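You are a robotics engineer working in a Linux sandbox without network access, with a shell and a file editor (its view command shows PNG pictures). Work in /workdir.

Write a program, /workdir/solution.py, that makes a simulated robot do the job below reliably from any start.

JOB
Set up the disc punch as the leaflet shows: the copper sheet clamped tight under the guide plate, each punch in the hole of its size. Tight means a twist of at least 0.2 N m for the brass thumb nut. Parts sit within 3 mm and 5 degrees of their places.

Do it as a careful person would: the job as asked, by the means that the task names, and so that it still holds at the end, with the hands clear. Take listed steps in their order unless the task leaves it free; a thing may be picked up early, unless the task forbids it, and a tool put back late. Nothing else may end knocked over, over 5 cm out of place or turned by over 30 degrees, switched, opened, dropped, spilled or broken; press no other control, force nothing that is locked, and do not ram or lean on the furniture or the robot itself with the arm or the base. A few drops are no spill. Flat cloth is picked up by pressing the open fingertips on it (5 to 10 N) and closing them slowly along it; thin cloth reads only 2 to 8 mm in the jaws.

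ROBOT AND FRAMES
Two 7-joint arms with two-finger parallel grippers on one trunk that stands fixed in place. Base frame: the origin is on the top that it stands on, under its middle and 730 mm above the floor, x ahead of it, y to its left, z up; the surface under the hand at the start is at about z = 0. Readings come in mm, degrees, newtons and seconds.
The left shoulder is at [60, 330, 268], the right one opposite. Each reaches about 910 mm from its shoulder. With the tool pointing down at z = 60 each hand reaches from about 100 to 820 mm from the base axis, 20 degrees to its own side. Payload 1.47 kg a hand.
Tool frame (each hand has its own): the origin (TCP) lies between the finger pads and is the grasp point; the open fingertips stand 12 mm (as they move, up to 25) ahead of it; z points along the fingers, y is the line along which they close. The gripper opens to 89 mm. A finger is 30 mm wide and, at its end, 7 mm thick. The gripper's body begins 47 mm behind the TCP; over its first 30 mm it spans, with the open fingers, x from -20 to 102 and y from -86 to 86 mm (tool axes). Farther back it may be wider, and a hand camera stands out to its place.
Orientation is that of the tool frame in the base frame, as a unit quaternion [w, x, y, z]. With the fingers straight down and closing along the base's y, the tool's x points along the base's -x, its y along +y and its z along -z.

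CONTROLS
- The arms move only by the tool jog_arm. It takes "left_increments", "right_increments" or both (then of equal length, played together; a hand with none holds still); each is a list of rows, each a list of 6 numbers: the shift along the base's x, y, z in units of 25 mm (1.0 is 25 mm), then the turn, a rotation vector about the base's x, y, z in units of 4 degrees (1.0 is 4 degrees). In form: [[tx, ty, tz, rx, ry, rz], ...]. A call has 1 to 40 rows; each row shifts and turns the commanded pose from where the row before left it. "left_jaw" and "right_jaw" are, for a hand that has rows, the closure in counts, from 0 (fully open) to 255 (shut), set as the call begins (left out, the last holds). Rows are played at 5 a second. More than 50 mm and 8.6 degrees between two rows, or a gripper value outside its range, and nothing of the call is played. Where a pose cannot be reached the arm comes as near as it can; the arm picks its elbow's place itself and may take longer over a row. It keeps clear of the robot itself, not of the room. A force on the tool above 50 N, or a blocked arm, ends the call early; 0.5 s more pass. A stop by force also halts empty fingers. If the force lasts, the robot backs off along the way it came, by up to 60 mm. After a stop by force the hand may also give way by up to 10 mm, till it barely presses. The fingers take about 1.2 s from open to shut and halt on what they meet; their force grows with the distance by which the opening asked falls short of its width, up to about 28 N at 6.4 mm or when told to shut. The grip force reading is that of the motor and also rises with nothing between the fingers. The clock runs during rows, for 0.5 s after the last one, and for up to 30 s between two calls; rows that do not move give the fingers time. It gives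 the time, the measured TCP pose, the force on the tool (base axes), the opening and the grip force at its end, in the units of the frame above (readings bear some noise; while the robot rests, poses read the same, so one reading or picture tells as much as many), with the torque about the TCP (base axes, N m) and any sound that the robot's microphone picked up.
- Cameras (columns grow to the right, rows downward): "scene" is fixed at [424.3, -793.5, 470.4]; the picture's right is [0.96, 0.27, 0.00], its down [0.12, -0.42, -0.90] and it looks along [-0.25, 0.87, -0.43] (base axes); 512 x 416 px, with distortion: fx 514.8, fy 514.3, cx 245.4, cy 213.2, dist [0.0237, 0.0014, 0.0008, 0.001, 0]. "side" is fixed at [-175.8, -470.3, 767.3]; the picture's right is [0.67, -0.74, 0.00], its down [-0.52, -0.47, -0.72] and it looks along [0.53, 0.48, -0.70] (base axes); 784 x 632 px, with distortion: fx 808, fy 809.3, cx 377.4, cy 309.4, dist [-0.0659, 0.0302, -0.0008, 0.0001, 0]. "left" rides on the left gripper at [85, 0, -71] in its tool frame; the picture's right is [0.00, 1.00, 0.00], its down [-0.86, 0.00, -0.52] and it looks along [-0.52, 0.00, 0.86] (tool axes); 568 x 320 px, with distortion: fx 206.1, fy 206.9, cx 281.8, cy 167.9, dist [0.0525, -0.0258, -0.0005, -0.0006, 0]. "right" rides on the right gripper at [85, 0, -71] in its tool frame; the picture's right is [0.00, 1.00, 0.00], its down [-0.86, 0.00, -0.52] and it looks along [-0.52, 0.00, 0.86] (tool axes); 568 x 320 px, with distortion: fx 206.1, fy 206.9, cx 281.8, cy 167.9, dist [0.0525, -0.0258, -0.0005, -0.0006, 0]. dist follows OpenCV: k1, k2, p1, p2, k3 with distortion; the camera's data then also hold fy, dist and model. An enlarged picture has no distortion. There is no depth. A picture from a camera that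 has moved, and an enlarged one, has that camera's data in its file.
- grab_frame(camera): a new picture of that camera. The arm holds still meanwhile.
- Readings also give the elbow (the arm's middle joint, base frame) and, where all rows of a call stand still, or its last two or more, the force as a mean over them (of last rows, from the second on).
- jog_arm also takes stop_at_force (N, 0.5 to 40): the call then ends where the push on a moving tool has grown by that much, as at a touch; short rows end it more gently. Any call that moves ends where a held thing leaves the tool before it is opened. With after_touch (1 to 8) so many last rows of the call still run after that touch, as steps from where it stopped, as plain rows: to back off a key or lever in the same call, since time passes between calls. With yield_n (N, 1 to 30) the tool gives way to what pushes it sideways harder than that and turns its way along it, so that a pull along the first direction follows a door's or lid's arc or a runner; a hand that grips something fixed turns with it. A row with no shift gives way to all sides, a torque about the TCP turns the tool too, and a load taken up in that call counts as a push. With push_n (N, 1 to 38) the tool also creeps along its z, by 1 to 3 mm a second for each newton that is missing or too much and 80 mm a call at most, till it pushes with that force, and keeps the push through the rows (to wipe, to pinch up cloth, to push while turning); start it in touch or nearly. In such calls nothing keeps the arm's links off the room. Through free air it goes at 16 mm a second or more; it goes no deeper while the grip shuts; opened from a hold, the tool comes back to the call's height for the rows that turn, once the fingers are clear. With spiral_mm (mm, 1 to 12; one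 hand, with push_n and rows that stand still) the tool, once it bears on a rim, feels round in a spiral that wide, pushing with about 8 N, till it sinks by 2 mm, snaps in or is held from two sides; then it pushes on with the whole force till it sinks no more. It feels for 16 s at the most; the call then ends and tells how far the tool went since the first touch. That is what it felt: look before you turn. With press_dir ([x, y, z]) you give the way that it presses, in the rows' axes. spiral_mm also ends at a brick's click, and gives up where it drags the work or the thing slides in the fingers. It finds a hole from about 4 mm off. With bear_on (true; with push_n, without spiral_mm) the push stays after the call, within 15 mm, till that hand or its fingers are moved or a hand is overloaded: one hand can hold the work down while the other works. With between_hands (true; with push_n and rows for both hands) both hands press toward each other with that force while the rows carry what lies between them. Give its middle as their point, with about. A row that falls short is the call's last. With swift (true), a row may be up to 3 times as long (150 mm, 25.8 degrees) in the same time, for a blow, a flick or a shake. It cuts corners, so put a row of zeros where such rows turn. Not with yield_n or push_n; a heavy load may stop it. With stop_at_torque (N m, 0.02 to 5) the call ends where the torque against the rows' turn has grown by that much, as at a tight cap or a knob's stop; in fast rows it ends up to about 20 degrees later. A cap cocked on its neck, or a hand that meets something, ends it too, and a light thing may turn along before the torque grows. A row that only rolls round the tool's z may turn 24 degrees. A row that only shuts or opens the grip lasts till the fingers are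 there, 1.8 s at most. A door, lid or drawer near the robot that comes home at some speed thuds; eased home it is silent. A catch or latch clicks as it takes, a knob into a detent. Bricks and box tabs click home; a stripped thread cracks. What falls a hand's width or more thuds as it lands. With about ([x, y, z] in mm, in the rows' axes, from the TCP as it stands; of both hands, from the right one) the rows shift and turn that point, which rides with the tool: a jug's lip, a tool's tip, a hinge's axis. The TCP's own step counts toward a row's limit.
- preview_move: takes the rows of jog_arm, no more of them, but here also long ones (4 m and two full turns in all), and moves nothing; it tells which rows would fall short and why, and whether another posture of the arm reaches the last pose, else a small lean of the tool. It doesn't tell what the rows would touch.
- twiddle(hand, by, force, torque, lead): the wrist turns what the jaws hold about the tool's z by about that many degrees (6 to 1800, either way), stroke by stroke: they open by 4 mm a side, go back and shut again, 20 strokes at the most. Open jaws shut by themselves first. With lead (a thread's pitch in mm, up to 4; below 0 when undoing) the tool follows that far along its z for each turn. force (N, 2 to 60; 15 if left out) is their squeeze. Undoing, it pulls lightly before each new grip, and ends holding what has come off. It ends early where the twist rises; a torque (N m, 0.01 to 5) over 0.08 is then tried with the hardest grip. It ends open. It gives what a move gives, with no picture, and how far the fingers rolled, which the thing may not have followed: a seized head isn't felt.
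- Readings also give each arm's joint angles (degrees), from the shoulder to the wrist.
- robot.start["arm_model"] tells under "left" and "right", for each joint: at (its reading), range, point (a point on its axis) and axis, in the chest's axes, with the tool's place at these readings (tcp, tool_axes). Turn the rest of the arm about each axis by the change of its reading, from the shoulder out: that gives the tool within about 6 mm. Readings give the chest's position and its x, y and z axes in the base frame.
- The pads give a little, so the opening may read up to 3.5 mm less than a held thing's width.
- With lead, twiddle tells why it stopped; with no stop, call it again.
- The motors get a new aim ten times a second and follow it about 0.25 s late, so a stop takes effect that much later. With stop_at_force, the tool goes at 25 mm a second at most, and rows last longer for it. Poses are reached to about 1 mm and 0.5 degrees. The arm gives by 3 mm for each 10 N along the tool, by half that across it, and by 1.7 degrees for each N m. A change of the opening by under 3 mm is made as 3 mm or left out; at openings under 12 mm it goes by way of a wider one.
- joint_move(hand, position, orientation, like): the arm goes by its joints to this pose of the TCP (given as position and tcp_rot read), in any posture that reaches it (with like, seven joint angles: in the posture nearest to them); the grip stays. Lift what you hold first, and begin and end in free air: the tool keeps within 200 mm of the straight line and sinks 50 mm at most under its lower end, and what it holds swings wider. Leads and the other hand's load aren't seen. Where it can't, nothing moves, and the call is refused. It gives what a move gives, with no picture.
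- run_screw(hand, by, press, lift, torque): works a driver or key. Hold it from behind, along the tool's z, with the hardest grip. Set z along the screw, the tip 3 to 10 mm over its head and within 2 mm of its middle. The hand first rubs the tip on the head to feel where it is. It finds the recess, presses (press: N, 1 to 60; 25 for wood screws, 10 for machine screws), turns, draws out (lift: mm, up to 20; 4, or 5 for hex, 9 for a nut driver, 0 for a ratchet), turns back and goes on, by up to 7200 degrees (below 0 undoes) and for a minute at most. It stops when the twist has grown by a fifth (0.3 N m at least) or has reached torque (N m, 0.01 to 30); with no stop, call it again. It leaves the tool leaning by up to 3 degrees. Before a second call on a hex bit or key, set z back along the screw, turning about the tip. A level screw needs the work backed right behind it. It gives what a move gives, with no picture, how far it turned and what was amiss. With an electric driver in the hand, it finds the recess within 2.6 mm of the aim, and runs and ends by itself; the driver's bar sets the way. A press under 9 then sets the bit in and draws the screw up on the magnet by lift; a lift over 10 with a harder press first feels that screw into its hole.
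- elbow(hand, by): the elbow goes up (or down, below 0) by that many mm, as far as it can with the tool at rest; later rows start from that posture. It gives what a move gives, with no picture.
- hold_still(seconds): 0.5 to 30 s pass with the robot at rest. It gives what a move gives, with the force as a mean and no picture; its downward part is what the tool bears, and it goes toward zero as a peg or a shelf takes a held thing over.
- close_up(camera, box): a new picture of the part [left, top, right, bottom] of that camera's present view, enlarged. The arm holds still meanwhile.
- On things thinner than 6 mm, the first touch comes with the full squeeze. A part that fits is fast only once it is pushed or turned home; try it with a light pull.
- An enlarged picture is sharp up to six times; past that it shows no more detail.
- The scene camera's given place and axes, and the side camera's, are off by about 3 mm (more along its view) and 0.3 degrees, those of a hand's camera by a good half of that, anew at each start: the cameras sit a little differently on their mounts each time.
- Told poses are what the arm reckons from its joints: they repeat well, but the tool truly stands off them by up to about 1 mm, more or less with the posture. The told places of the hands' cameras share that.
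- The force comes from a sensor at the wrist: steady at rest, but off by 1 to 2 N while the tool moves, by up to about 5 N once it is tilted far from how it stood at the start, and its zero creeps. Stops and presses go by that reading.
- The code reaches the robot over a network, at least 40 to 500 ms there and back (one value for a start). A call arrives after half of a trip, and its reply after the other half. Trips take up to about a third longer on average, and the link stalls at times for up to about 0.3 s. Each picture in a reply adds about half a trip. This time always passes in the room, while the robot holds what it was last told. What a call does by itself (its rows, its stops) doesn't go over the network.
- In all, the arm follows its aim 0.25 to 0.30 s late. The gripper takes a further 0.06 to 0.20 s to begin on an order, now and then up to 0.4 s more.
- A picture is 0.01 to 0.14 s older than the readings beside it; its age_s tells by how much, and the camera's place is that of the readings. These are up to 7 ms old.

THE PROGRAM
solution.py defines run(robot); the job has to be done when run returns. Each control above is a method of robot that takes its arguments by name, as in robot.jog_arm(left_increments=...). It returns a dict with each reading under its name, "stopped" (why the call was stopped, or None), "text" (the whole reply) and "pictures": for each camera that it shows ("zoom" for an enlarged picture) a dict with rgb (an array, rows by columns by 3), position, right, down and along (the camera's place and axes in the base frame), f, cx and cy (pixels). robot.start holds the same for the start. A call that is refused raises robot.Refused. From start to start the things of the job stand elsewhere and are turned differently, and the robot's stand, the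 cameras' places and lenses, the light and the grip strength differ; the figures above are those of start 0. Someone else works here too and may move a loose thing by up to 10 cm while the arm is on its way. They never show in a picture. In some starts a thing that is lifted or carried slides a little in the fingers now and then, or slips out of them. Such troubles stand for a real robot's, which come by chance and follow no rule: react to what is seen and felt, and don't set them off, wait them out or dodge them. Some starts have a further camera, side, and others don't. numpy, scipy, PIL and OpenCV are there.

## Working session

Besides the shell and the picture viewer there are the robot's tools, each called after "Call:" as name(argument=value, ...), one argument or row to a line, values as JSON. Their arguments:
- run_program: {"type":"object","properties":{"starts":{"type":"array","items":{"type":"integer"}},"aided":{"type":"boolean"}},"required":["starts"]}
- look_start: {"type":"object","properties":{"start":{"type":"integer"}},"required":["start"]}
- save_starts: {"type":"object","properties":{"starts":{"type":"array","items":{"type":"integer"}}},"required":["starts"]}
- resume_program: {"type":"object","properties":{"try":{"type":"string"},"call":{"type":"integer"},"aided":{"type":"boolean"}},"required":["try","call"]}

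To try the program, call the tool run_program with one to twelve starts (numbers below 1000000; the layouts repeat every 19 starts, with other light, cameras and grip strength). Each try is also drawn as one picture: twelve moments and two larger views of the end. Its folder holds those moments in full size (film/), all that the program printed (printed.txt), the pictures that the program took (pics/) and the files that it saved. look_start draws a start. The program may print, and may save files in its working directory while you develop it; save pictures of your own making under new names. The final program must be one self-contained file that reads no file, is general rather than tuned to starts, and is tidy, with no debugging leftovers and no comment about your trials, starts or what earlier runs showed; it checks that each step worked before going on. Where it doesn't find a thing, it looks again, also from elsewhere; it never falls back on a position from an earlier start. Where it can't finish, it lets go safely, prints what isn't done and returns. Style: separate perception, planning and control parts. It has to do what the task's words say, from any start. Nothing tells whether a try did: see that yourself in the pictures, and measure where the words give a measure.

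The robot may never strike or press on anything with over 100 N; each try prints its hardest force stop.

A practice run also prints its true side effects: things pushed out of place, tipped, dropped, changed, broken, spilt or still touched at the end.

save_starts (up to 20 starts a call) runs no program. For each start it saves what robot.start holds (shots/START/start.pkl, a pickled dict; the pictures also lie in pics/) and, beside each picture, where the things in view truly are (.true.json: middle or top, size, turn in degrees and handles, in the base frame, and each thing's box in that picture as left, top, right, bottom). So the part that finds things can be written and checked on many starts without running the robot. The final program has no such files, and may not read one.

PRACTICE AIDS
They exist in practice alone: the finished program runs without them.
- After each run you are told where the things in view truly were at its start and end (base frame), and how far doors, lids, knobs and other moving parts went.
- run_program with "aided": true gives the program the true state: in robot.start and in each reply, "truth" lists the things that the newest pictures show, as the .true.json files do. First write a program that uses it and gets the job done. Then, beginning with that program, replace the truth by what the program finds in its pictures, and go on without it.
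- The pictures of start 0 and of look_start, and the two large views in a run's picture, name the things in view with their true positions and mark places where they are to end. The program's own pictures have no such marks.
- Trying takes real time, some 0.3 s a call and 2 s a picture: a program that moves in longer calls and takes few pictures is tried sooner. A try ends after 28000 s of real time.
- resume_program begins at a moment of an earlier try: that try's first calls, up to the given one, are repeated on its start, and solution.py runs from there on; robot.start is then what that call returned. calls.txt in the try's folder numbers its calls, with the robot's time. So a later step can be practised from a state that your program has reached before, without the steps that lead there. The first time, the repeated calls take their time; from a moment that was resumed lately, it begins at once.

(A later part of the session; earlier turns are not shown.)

View /workdir/v/side0.png

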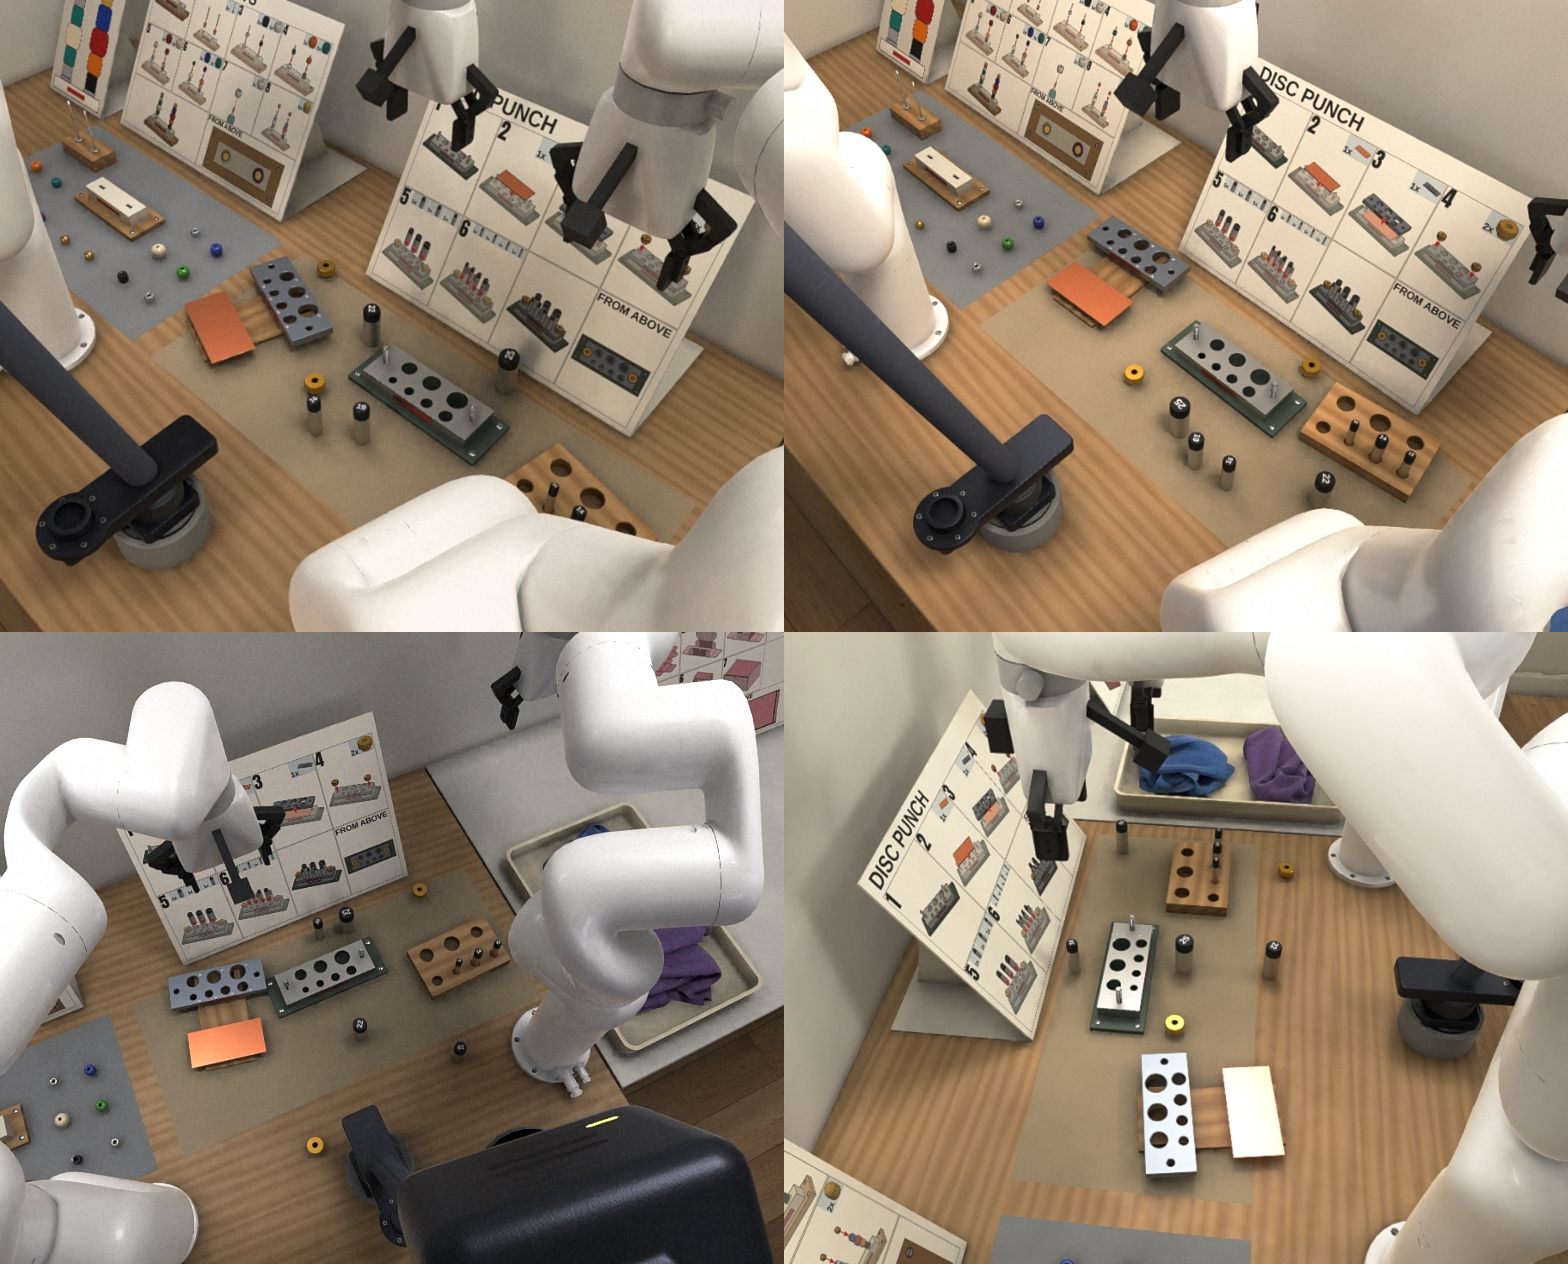

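```bash
cd /workdir && cat > dev/list_truth.py <<'E'
import pickle,json,glob,sys
for s in range(20):
    d=pickle.load(open(f'shots/{s}/start.pkl','rb'))
    print('==',s,d['left_position'],d['right_position'],d['chest position'],d['chest axes'][0], d['pictures']['scene']['position'], d['pictures']['scene']['f'],d['pictures']['left']['f'],d['pictures']['right']['f'])
    T={}
    for f in glob.glob(f'shots/{s}/pics/*.true.json'):
        for t in json.load(open(f))['things']:
            T[(t['name'],tuple(t.get('centre',t.get('top',[]))))]=t
    out=[]
    for k,t in sorted(T.items()):
        if 'bead' in t['name']: continue
        if 'size' not in t: out.append(str({a:b for a,b in t.items() if a!='box'})); continue
        out.append(f"{t['name'].replace(' millimetre punch','').replace('brass thumb ','')} {[int(x) for x in t['centre']]} {int(t['yaw'])}")
    print('; '.join(out))
E
python3 dev/list_truth.py
```

```text
== 0 [461.7, 32.5, 269.8] [384.1, -258.0, 294.1] [0.1, 0.1, 268.1] [1.0, 0.0004, 0.0] [ 424.3 -793.5  470.4] 514.8 206.1 206.1
nut [244, 17, 9] 138; nut [402, 156, 9] -3; copper sheet [225, 176, 17] -111; fourteen [275, -330, 35] -102; guide plate [318, 140, 21] -111; nineteen [227, -77, 30] -67; plate rest [271, 158, 8] -111; punch leaflet [532, -98, 133] -90; punch stand [302, -318, 10] -102; sixteen [199, -30, 30] -5; ten [283, -295, 35] -102; twelve [267, -365, 35] -102; twenty-five [402, -153, 30] 17; twenty-two [349, 20, 30] -137
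== 1 [319.9, 26.1, 366.7] [478.7, -352.0, 277.9] [0.0, 0.1, 268.0] [1.0, 0.0004, 0.0] [476.1 725.1 502.9] 547.9 206.1 206.1
{'name': 'blue t-shirt', 'centre': [288.0, -548.0, 27.0], 'corners': [[183.0, -573.0, 7.0], [332.0, -649.0, 13.0], [355.0, -493.0, 6.0], [236.0, -474.0, 12.0]], 'top_z': 74.0, 'own_corners': [[337.0, -493.0, 39.0], [338.0, -644.0, 6.0], [192.0, -563.0, 5.0], [320.0, -474.0, 31.0]], 'lies_open': 0.25, 'neck': [333.0, -482.0, 6.0]}; nut [226, 41, 9] 95; nut [397, -117, 9] 32; copper sheet [279, 186, 17] -88; fourteen [339, -258, 35] -82; guide plate [379, 189, 21] -88; nineteen [190, -101, 30] -153; plate rest [329, 188, 8] -88; punch leaflet [532, -48, 133] -90; punch stand [360, -237, 10] -82; shirt tray [190, -556, 20] -90; sixteen [195, -148, 30] 14; ten [334, -222, 35] -82; twelve [344, -294, 35] -82; twenty-five [211, -55, 30] 80; twenty-two [253, -241, 30] -147
== 2 [390.6, 36.2, 308.0] [449.0, -457.7, 320.4] [0.1, -0.2, 267.9] [1.0, 0.0004, 0.0] [357.6 741.3 379.9] 560.4 206.1 206.1
{'name': 'blue t-shirt', 'centre': [288.0, -548.0, 27.0], 'corners': [[183.0, -573.0, 7.0], [332.0, -649.0, 13.0], [355.0, -493.0, 6.0], [236.0, -474.0, 12.0]], 'top_z': 74.0, 'own_corners': [[337.0, -493.0, 39.0], [338.0, -644.0, 6.0], [192.0, -563.0, 5.0], [320.0, -474.0, 31.0]], 'lies_open': 0.25, 'neck': [333.0, -482.0, 6.0]}; nut [71, 73, 9] 17; nut [395, -261, 9] -96; copper sheet [275, 139, 17] -101; fourteen [231, -282, 35] -88; guide plate [373, 120, 21] -101; nineteen [104, -183, 30] 70; plate rest [324, 130, 8] -101; punch leaflet [532, -48, 133] -90; punch stand [254, -263, 10] -88; shirt tray [190, -556, 20] -90; sixteen [391, -69, 30] -53; ten [230, -246, 35] -88; twelve [232, -318, 35] -88; twenty-five [387, -118, 30] 84; twenty-two [202, -60, 30] -33
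== 3 [462.2, 22.8, 323.1] [419.1, -331.1, 258.6] [-0.1, 0.1, 268.1] [1.0, 0.0, 0.0] [  55.4 -818.1  436.5] 531.3 206.1 206.1
{'name': 'blue t-shirt', 'centre': [388.0, -548.0, 27.0], 'corners': [[283.0, -573.0, 7.0], [432.0, -649.0, 13.0], [455.0, -493.0, 6.0], [335.0, -474.0, 12.0]], 'top_z': 74.0, 'own_corners': [[436.0, -493.0, 39.0], [438.0, -644.0, 6.0], [292.0, -563.0, 5.0], [419.0, -474.0, 31.0]], 'lies_open': 0.25, 'neck': [433.0, -482.0, 6.0]}; nut [193, -285, 9] 133; nut [343, 37, 9] -120; copper sheet [241, 154, 17] -81; fourteen [305, -272, 35] -90; guide plate [340, 169, 21] -81; nineteen [461, -317, 30] 74; plate rest [291, 162, 8] -81; punch leaflet [622, -133, 133] -89; punch stand [329, -254, 10] -90; shirt tray [290, -556, 20] -90; sixteen [491, -50, 30] -68; ten [305, -236, 35] -90; twelve [305, -308, 35] -90; twenty-five [340, -70, 30] -126; twenty-two [219, -71, 30] 69
== 4 [383.3, 83.6, 308.4] [380.4, -263.0, 352.9] [-0.2, -0.1, 267.9] [1.0, 0.0004, 0.0] [333.7 741.8 335.4] 518.9 206.1 206.1
nut [134, -108, 9] -103; nut [377, 81, 9] -116; copper sheet [184, 202, 17] -122; fourteen [304, -307, 35] -80; guide plate [269, 150, 21] -122; nineteen [400, -65, 30] -77; plate rest [227, 176, 8] -122; punch leaflet [531, -32, 133] -91; punch stand [324, -285, 10] -80; sixteen [173, 54, 30] -75; ten [297, -272, 35] -80; twelve [310, -342, 35] -80; twenty-five [197, -126, 30] 25; twenty-two [104, -28, 30] -32
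== 5 [384.6, 75.4, 335.0] [398.2, -322.6, 272.3] [0.1, 0.1, 268.0] [1.0, 0.0004, 0.0] [ 174.8 -791.2  537.8] 554.1 206.1 206.1
{'name': 'blue t-shirt', 'centre': [388.0, -548.0, 27.0], 'corners': [[283.0, -573.0, 7.0], [432.0, -649.0, 13.0], [455.0, -493.0, 6.0], [336.0, -474.0, 12.0]], 'top_z': 74.0, 'own_corners': [[437.0, -493.0, 39.0], [438.0, -644.0, 6.0], [292.0, -563.0, 5.0], [420.0, -474.0, 31.0]], 'lies_open': 0.25, 'neck': [433.0, -482.0, 6.0]}; nut [243, -242, 9] -173; nut [330, -21, 9] 75; copper sheet [304, 188, 17] -66; fourteen [354, -281, 35] -90; guide plate [396, 228, 21] -66; nineteen [268, -110, 30] 3; plate rest [350, 208, 8] -66; punch leaflet [580, -134, 133] -86; punch stand [378, -263, 10] -90; shirt tray [290, -556, 20] -90; sixteen [445, -188, 30] 110; ten [354, -245, 35] -90; twelve [354, -317, 35] -90; twenty-five [227, -175, 30] 171; twenty-two [343, -70, 30] 108
== 6 [319.3, -26.3, 366.3] [68.8, -730.5, 339.3] [-0.0, 0.1, 268.0] [1.0, 0.0004, 0.0] [  432.5 -1166.2   432. ] 535.4 206.1 206.1
{'name': 'blue t-shirt', 'centre': [338.0, -648.0, 27.0], 'corners': [[234.0, -673.0, 7.0], [382.0, -749.0, 13.0], [405.0, -593.0, 6.0], [286.0, -574.0, 12.0]], 'top_z': 74.0, 'own_corners': [[387.0, -593.0, 39.0], [388.0, -744.0, 6.0], [242.0, -663.0, 5.0], [370.0, -574.0, 31.0]], 'lies_open': 0.25, 'neck': [383.0, -582.0, 6.0]}; nut [225, -110, 9] 92; nut [286, -248, 9] -91; copper sheet [276, 67, 17] -77; fourteen [297, -399, 35] -89; guide plate [374, 89, 21] -77; nineteen [407, -345, 30] -22; plate rest [325, 78, 8] -77; punch leaflet [572, -231, 133] -89; {'name': 'purple t-shirt', 'centre': [147.0, -665.0, 24.0], 'corners': [[58.0, -712.0, 6.0], [171.0, -775.0, 26.0], [186.0, -556.0, 15.0], [130.0, -544.0, 25.0]], 'top_z': 59.0, 'own_corners': [[102.0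, -643.0, 5.0], [134.0, -647.0, 6.0], [85.0, -634.0, 7.0], [177.0, -719.0, 5.0]], 'lies_open': 0.28, 'neck': [154.0, -596.0, 6.0]}; shirt tray [240, -656, 20] -90; sixteen [193, -161, 30] 18; ten [297, -363, 35] -89; twelve [298, -435, 35] -89; twenty-five [184, -460, 30] -118; twenty-two [227, -350, 30] 146
== 7 [390.2, 36.1, 290.9] [389.1, -332.1, 281.4] [0.0, -0.1, 268.1] [1.0, 0.0004, 0.0] [ 34.6 692.4 511.5] 546.3 206.1 206.1
{'name': 'blue t-shirt', 'centre': [388.0, -548.0, 27.0], 'corners': [[283.0, -573.0, 7.0], [432.0, -649.0, 13.0], [455.0, -493.0, 6.0], [336.0, -474.0, 12.0]], 'top_z': 74.0, 'own_corners': [[437.0, -493.0, 39.0], [438.0, -644.0, 6.0], [292.0, -563.0, 5.0], [420.0, -474.0, 31.0]], 'lies_open': 0.25, 'neck': [433.0, -482.0, 6.0]}; nut [250, -38, 9] -84; nut [509, 190, 9] -81; copper sheet [305, 189, 17] -117; fourteen [341, -282, 35] -96; guide plate [394, 143, 21] -117; nineteen [466, -220, 30] 163; plate rest [350, 166, 8] -117; punch leaflet [613, -97, 133] -92; punch stand [367, -267, 10] -96; shirt tray [290, -556, 20] -90; sixteen [312, -89, 30] 1; ten [345, -246, 35] -96; twelve [337, -318, 35] -96; twenty-five [252, -85, 30] -144; twenty-two [230, -227, 30] 151
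== 8 [462.7, 4.4, 315.4] [434.9, -462.8, 358.9] [0.1, -0.0, 267.9] [1.0, 0.0004, 0.0] [376.7 759.3 559.7] 526.7 206.1 206.1
{'name': 'blue t-shirt', 'centre': [288.0, -548.0, 27.0], 'corners': [[183.0, -573.0, 7.0], [332.0, -649.0, 13.0], [355.0, -493.0, 6.0], [236.0, -474.0, 12.0]], 'top_z': 74.0, 'own_corners': [[337.0, -493.0, 39.0], [338.0, -644.0, 6.0], [192.0, -563.0, 5.0], [320.0, -474.0, 31.0]], 'lies_open': 0.25, 'neck': [333.0, -482.0, 6.0]}; nut [201, 25, 9] 110; nut [202, -39, 9] 171; copper sheet [210, 194, 17] -82; fourteen [295, -268, 35] -98; guide plate [309, 208, 21] -82; nineteen [197, -302, 30] 130; plate rest [259, 201, 8] -82; punch leaflet [516, -64, 133] -86; punch stand [322, -253, 10] -98; shirt tray [190, -556, 20] -90; sixteen [186, -140, 30] 34; ten [300, -232, 35] -98; twelve [290, -303, 35] -98; twenty-five [86, -71, 30] 170; twenty-two [82, -203, 30] -26
== 9 [386.4, 61.0, 328.2] [426.9, -372.9, 318.8] [0.1, -0.2, 268.1] [1.0, 0.0004, 0.0] [-25.8 706.4 341.1] 572.7 206.1 206.1
{'name': 'blue t-shirt', 'centre': [388.0, -548.0, 27.0], 'corners': [[283.0, -573.0, 7.0], [432.0, -649.0, 13.0], [455.0, -493.0, 6.0], [336.0, -474.0, 12.0]], 'top_z': 74.0, 'own_corners': [[437.0, -493.0, 39.0], [438.0, -644.0, 6.0], [292.0, -563.0, 5.0], [420.0, -474.0, 31.0]], 'lies_open': 0.25, 'neck': [433.0, -482.0, 6.0]}; nut [282, -27, 9] 41; nut [461, 124, 9] 103; copper sheet [271, 152, 17] -67; fourteen [433, -307, 35] -81; guide plate [363, 190, 21] -67; nineteen [335, -145, 30] -43; plate rest [317, 171, 8] -67; punch leaflet [632, -48, 133] -90; punch stand [454, -285, 10] -81; shirt tray [290, -556, 20] -90; sixteen [304, -75, 30] -119; ten [428, -271, 35] -81; twelve [439, -343, 35] -81; twenty-five [478, -149, 30] 160; twenty-two [218, -127, 30] 14
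== 10 [388.7, 50.1, 311.1] [373.5, -273.0, 347.1] [0.2, 0.2, 268.1] [1.0, 0.0004, 0.0] [154.6 763.3 353.1] 572.7 206.1 206.1
{'name': 'blue t-shirt', 'centre': [388.0, -548.0, 27.0], 'corners': [[283.0, -573.0, 7.0], [432.0, -649.0, 13.0], [455.0, -493.0, 6.0], [336.0, -474.0, 12.0]], 'top_z': 74.0, 'own_corners': [[437.0, -493.0, 39.0], [438.0, -644.0, 6.0], [292.0, -563.0, 5.0], [420.0, -474.0, 31.0]], 'lies_open': 0.25, 'neck': [433.0, -482.0, 6.0]}; nut [279, -6, 9] -86; nut [423, 94, 9] -30; copper sheet [215, 132, 17] -64; fourteen [234, -256, 35] -97; guide plate [305, 175, 21] -64; nineteen [470, -29, 30] -157; plate rest [260, 154, 8] -64; punch leaflet [602, -73, 133] -92; punch stand [260, -241, 10] -97; sixteen [229, -16, 30] 153; ten [239, -220, 35] -97; twelve [230, -292, 35] -97; twenty-five [402, -328, 30] -135; twenty-two [343, -134, 30] -78
== 11 [319.3, -25.3, 366.7] [378.0, -551.0, 333.7] [-0.1, -0.0, 268.1] [1.0, 0.0, 0.0] [  430.  -1022.2   360.2] 572.7 206.1 206.1
{'name': 'blue t-shirt', 'centre': [238.0, -548.0, 27.0], 'corners': [[133.0, -573.0, 7.0], [282.0, -649.0, 13.0], [305.0, -493.0, 6.0], [185.0, -474.0, 12.0]], 'top_z': 74.0, 'own_corners': [[286.0, -493.0, 39.0], [288.0, -644.0, 6.0], [142.0, -563.0, 5.0], [269.0, -474.0, 31.0]], 'lies_open': 0.25, 'neck': [283.0, -482.0, 6.0]}; nut [83, -131, 9] 167; nut [346, -336, 9] -13; copper sheet [162, 174, 17] -82; fourteen [206, -321, 35] -85; guide plate [261, 188, 21] -82; nineteen [161, -51, 30] -96; plate rest [211, 181, 8] -82; punch leaflet [482, -48, 133] -90; punch stand [228, -301, 10] -85; shirt tray [140, -556, 20] -90; sixteen [344, -113, 30] -92; ten [203, -285, 35] -85; twelve [209, -357, 35] -85; twenty-five [204, -167, 30] -25; twenty-two [143, -276, 30] -152
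== 12 [462.5, 10.1, 307.7] [359.1, -291.6, 339.8] [-0.1, -0.1, 268.0] [1.0, 0.0004, 0.0] [  68.5 -786.7  425.3] 540.0 206.1 206.1
{'name': 'blue t-shirt', 'centre': [288.0, -548.0, 27.0], 'corners': [[183.0, -573.0, 7.0], [332.0, -649.0, 13.0], [355.0, -493.0, 6.0], [236.0, -474.0, 12.0]], 'top_z': 74.0, 'own_corners': [[337.0, -493.0, 39.0], [338.0, -644.0, 6.0], [192.0, -563.0, 5.0], [320.0, -474.0, 31.0]], 'lies_open': 0.25, 'neck': [333.0, -482.0, 6.0]}; nut [175, -60, 9] 172; nut [213, -119, 9] 154; copper sheet [262, 185, 17] -91; fourteen [239, -275, 35] -90; guide plate [362, 183, 21] -91; nineteen [368, -136, 30] -13; plate rest [312, 184, 8] -91; punch leaflet [521, -34, 133] -88; punch stand [263, -257, 10] -90; sixteen [187, 136, 30] -52; ten [239, -239, 35] -90; twelve [239, -311, 35] -90; twenty-five [201, 69, 30] -47; twenty-two [127, -246, 30] 68
== 13 [462.4, -19.8, 342.0] [68.1, -730.1, 366.4] [-0.0, -0.0, 268.1] [1.0, 0.0004, 0.0] [-697.2  598.7  562.2] 572.7 206.1 206.1
{'name': 'blue t-shirt', 'centre': [238.0, -648.0, 27.0], 'corners': [[134.0, -673.0, 7.0], [282.0, -749.0, 13.0], [305.0, -593.0, 6.0], [186.0, -574.0, 12.0]], 'top_z': 74.0, 'own_corners': [[287.0, -593.0, 39.0], [288.0, -744.0, 6.0], [142.0, -663.0, 5.0], [270.0, -574.0, 31.0]], 'lies_open': 0.25, 'neck': [283.0, -582.0, 6.0]}; nut [39, -98, 9] -167; nut [163, -127, 9] 96; copper sheet [132, 65, 17] -79; fourteen [280, -374, 35] -66; guide plate [230, 84, 21] -79; nineteen [172, -446, 30] -130; plate rest [181, 75, 8] -79; punch leaflet [482, -148, 133] -90; {'name': 'purple t-shirt', 'centre': [47.0, -665.0, 24.0], 'corners': [[-42.0, -712.0, 6.0], [71.0, -775.0, 26.0], [86.0, -556.0, 15.0], [30.0, -544.0, 25.0]], 'top_z': 59.0, 'own_corners': [[2.0, -643.0, 5.0], [34.0, -647.0, 6.0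], [-15.0, -634.0, 7.0], [77.0, -719.0, 5.0]], 'lies_open': 0.28, 'neck': [54.0, -596.0, 6.0]}; shirt tray [140, -656, 20] -90; sixteen [120, -261, 30] -62; ten [265, -342, 35] -66; twelve [295, -407, 35] -66; twenty-five [337, -67, 30] -170; twenty-two [165, -205, 30] 80
== 14 [534.7, -15.3, 258.5] [346.9, -360.2, 339.0] [0.1, -0.2, 267.9] [1.0, 0.0004, 0.0] [112.4 728.7 416.1] 487.3 206.1 206.1
{'name': 'blue t-shirt', 'centre': [388.0, -548.0, 27.0], 'corners': [[283.0, -573.0, 7.0], [432.0, -649.0, 13.0], [455.0, -493.0, 6.0], [336.0, -474.0, 12.0]], 'top_z': 74.0, 'own_corners': [[437.0, -493.0, 39.0], [438.0, -644.0, 6.0], [292.0, -563.0, 5.0], [420.0, -474.0, 31.0]], 'lies_open': 0.25, 'neck': [433.0, -482.0, 6.0]}; nut [294, 46, 9] 150; nut [299, -328, 9] -55; copper sheet [307, 224, 17] -101; fourteen [372, -287, 35] -87; guide plate [406, 206, 21] -101; nineteen [571, -226, 30] -73; plate rest [357, 215, 8] -101; punch leaflet [572, 42, 133] -89; punch stand [395, -268, 10] -87; shirt tray [290, -556, 20] -90; sixteen [516, -260, 30] -34; ten [370, -251, 35] -87; twelve [374, -323, 35] -87; twenty-five [283, -189, 30] 135; twenty-two [185, -230, 30] 70
== 15 [461.9, -26.4, 279.1] [406.4, -431.5, 336.9] [-0.1, -0.0, 268.0] [1.0, 0.0004, 0.0] [ 237.  -916.2  422.5] 462.2 206.1 206.1
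{'name': 'blue t-shirt', 'centre': [388.0, -548.0, 27.0], 'corners': [[283.0, -573.0, 7.0], [432.0, -649.0, 13.0], [455.0, -493.0, 6.0], [336.0, -474.0, 12.0]], 'top_z': 74.0, 'own_corners': [[437.0, -493.0, 39.0], [438.0, -644.0, 6.0], [292.0, -563.0, 5.0], [420.0, -474.0, 31.0]], 'lies_open': 0.25, 'neck': [433.0, -482.0, 6.0]}; nut [255, -330, 9] 86; nut [342, 27, 9] 106; copper sheet [240, 156, 17] -89; fourteen [369, -283, 35] -88; guide plate [340, 158, 21] -89; nineteen [198, -351, 30] 131; plate rest [290, 157, 8] -89; punch leaflet [632, -48, 133] -90; punch stand [392, -265, 10] -88; shirt tray [290, -556, 20] -90; sixteen [241, 5, 30] 178; ten [368, -248, 35] -88; twelve [370, -319, 35] -88; twenty-five [479, -310, 30] 180; twenty-two [477, -177, 30] 83
== 16 [318.0, -35.0, 366.0] [444.4, -448.1, 264.1] [-0.2, -0.1, 267.9] [1.0, 0.0004, 0.0] [133.5 733.  369.9] 567.5 206.1 206.1
{'name': 'blue t-shirt', 'centre': [388.0, -598.0, 27.0], 'corners': [[284.0, -623.0, 7.0], [432.0, -699.0, 13.0], [455.0, -543.0, 6.0], [336.0, -524.0, 12.0]], 'top_z': 74.0, 'own_corners': [[437.0, -543.0, 39.0], [438.0, -694.0, 6.0], [292.0, -613.0, 5.0], [420.0, -524.0, 31.0]], 'lies_open': 0.25, 'neck': [433.0, -532.0, 6.0]}; nut [253, -165, 9] -140; nut [295, -40, 9] 150; copper sheet [360, 147, 17] -94; fourteen [431, -351, 35] -81; guide plate [460, 141, 21] -94; nineteen [366, -354, 30] -123; plate rest [410, 144, 8] -94; punch stand [452, -329, 10] -81; {'name': 'purple t-shirt', 'centre': [197.0, -615.0, 24.0], 'corners': [[108.0, -662.0, 6.0], [221.0, -725.0, 26.0], [236.0, -506.0, 15.0], [180.0, -494.0, 25.0]], 'top_z': 59.0, 'own_corners': [[152.0, -593.0, 5.0], [184.0, -597.0, 6.0], [135.0, -584.0, 7.0], [227.0, -669.0, 5.0]], 'lies_open': 0.28, 'neck': [204.0, -546.0, 6.0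]}; shirt tray [290, -606, 20] -90; sixteen [403, 27, 30] 29; ten [426, -315, 35] -81; twelve [437, -387, 35] -81; twenty-five [183, -91, 30] -66; twenty-two [316, 22, 30] 13
== 17 [462.7, 17.1, 348.7] [347.3, -305.9, 363.9] [0.1, -0.0, 267.8] [1.0, 0.0004, 0.0] [   9.  -744.5  434.8] 572.7 206.1 206.1
{'name': 'blue t-shirt', 'centre': [388.0, -548.0, 27.0], 'corners': [[283.0, -573.0, 7.0], [432.0, -649.0, 13.0], [455.0, -493.0, 6.0], [336.0, -474.0, 12.0]], 'top_z': 74.0, 'own_corners': [[437.0, -493.0, 39.0], [438.0, -644.0, 6.0], [292.0, -563.0, 5.0], [420.0, -474.0, 31.0]], 'lies_open': 0.25, 'neck': [433.0, -482.0, 6.0]}; nut [132, 50, 9] -108; nut [229, -254, 9] 35; copper sheet [309, 145, 17] -73; fourteen [350, -288, 35] -85; guide plate [405, 173, 21] -73; nineteen [464, -197, 30] 123; plate rest [357, 159, 8] -73; punch leaflet [597, -107, 133] -92; punch stand [373, -268, 10] -85; shirt tray [290, -556, 20] -90; sixteen [311, -38, 30] -60; ten [347, -252, 35] -85; twelve [354, -324, 35] -85; twenty-five [320, -107, 30] -41; twenty-two [331, 21, 30] -158
== 18 [389.2, 37.9, 299.7] [335.8, -318.6, 366.5] [-0.1, -0.2, 268.0] [1.0, 0.0004, 0.0] [101.5 659.3 494.7] 551.1 206.1 206.1
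{'name': 'blue t-shirt', 'centre': [388.0, -548.0, 27.0], 'corners': [[283.0, -573.0, 7.0], [432.0, -649.0, 13.0], [455.0, -493.0, 6.0], [336.0, -474.0, 12.0]], 'top_z': 74.0, 'own_corners': [[437.0, -493.0, 39.0], [438.0, -644.0, 6.0], [292.0, -563.0, 5.0], [420.0, -474.0, 31.0]], 'lies_open': 0.25, 'neck': [433.0, -482.0, 6.0]}; nut [134, 22, 9] -59; nut [273, -45, 9] 20; copper sheet [335, 125, 17] -94; fourteen [306, -251, 35] -102; guide plate [434, 117, 21] -94; nineteen [498, -364, 30] -112; plate rest [385, 121, 8] -94; punch leaflet [609, 1, 133] -97; punch stand [333, -238, 10] -102; sixteen [205, -341, 30] -39; ten [313, -216, 35] -102; twelve [299, -286, 35] -102; twenty-five [369, -75, 30] 113; twenty-two [556, -335, 30] -67
== 19 [390.0, 38.5, 297.2] [377.1, -268.2, 357.5] [0.0, -0.1, 267.9] [1.0, 0.0004, 0.0] [194.4 683.4 485.3] 470.9 206.1 206.1
nut [244, 17, 9] 138; nut [402, 156, 9] -3; copper sheet [225, 176, 17] -111; fourteen [275, -330, 35] -102; guide plate [318, 140, 21] -111; nineteen [227, -77, 30] -67; plate rest [271, 158, 8] -111; punch leaflet [532, -98, 133] -90; punch stand [302, -318, 10] -102; sixteen [199, -30, 30] -5; ten [283, -295, 35] -102; twelve [267, -365, 35] -102; twenty-five [402, -153, 30] 17; twenty-two [349, 20, 30] -137
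```

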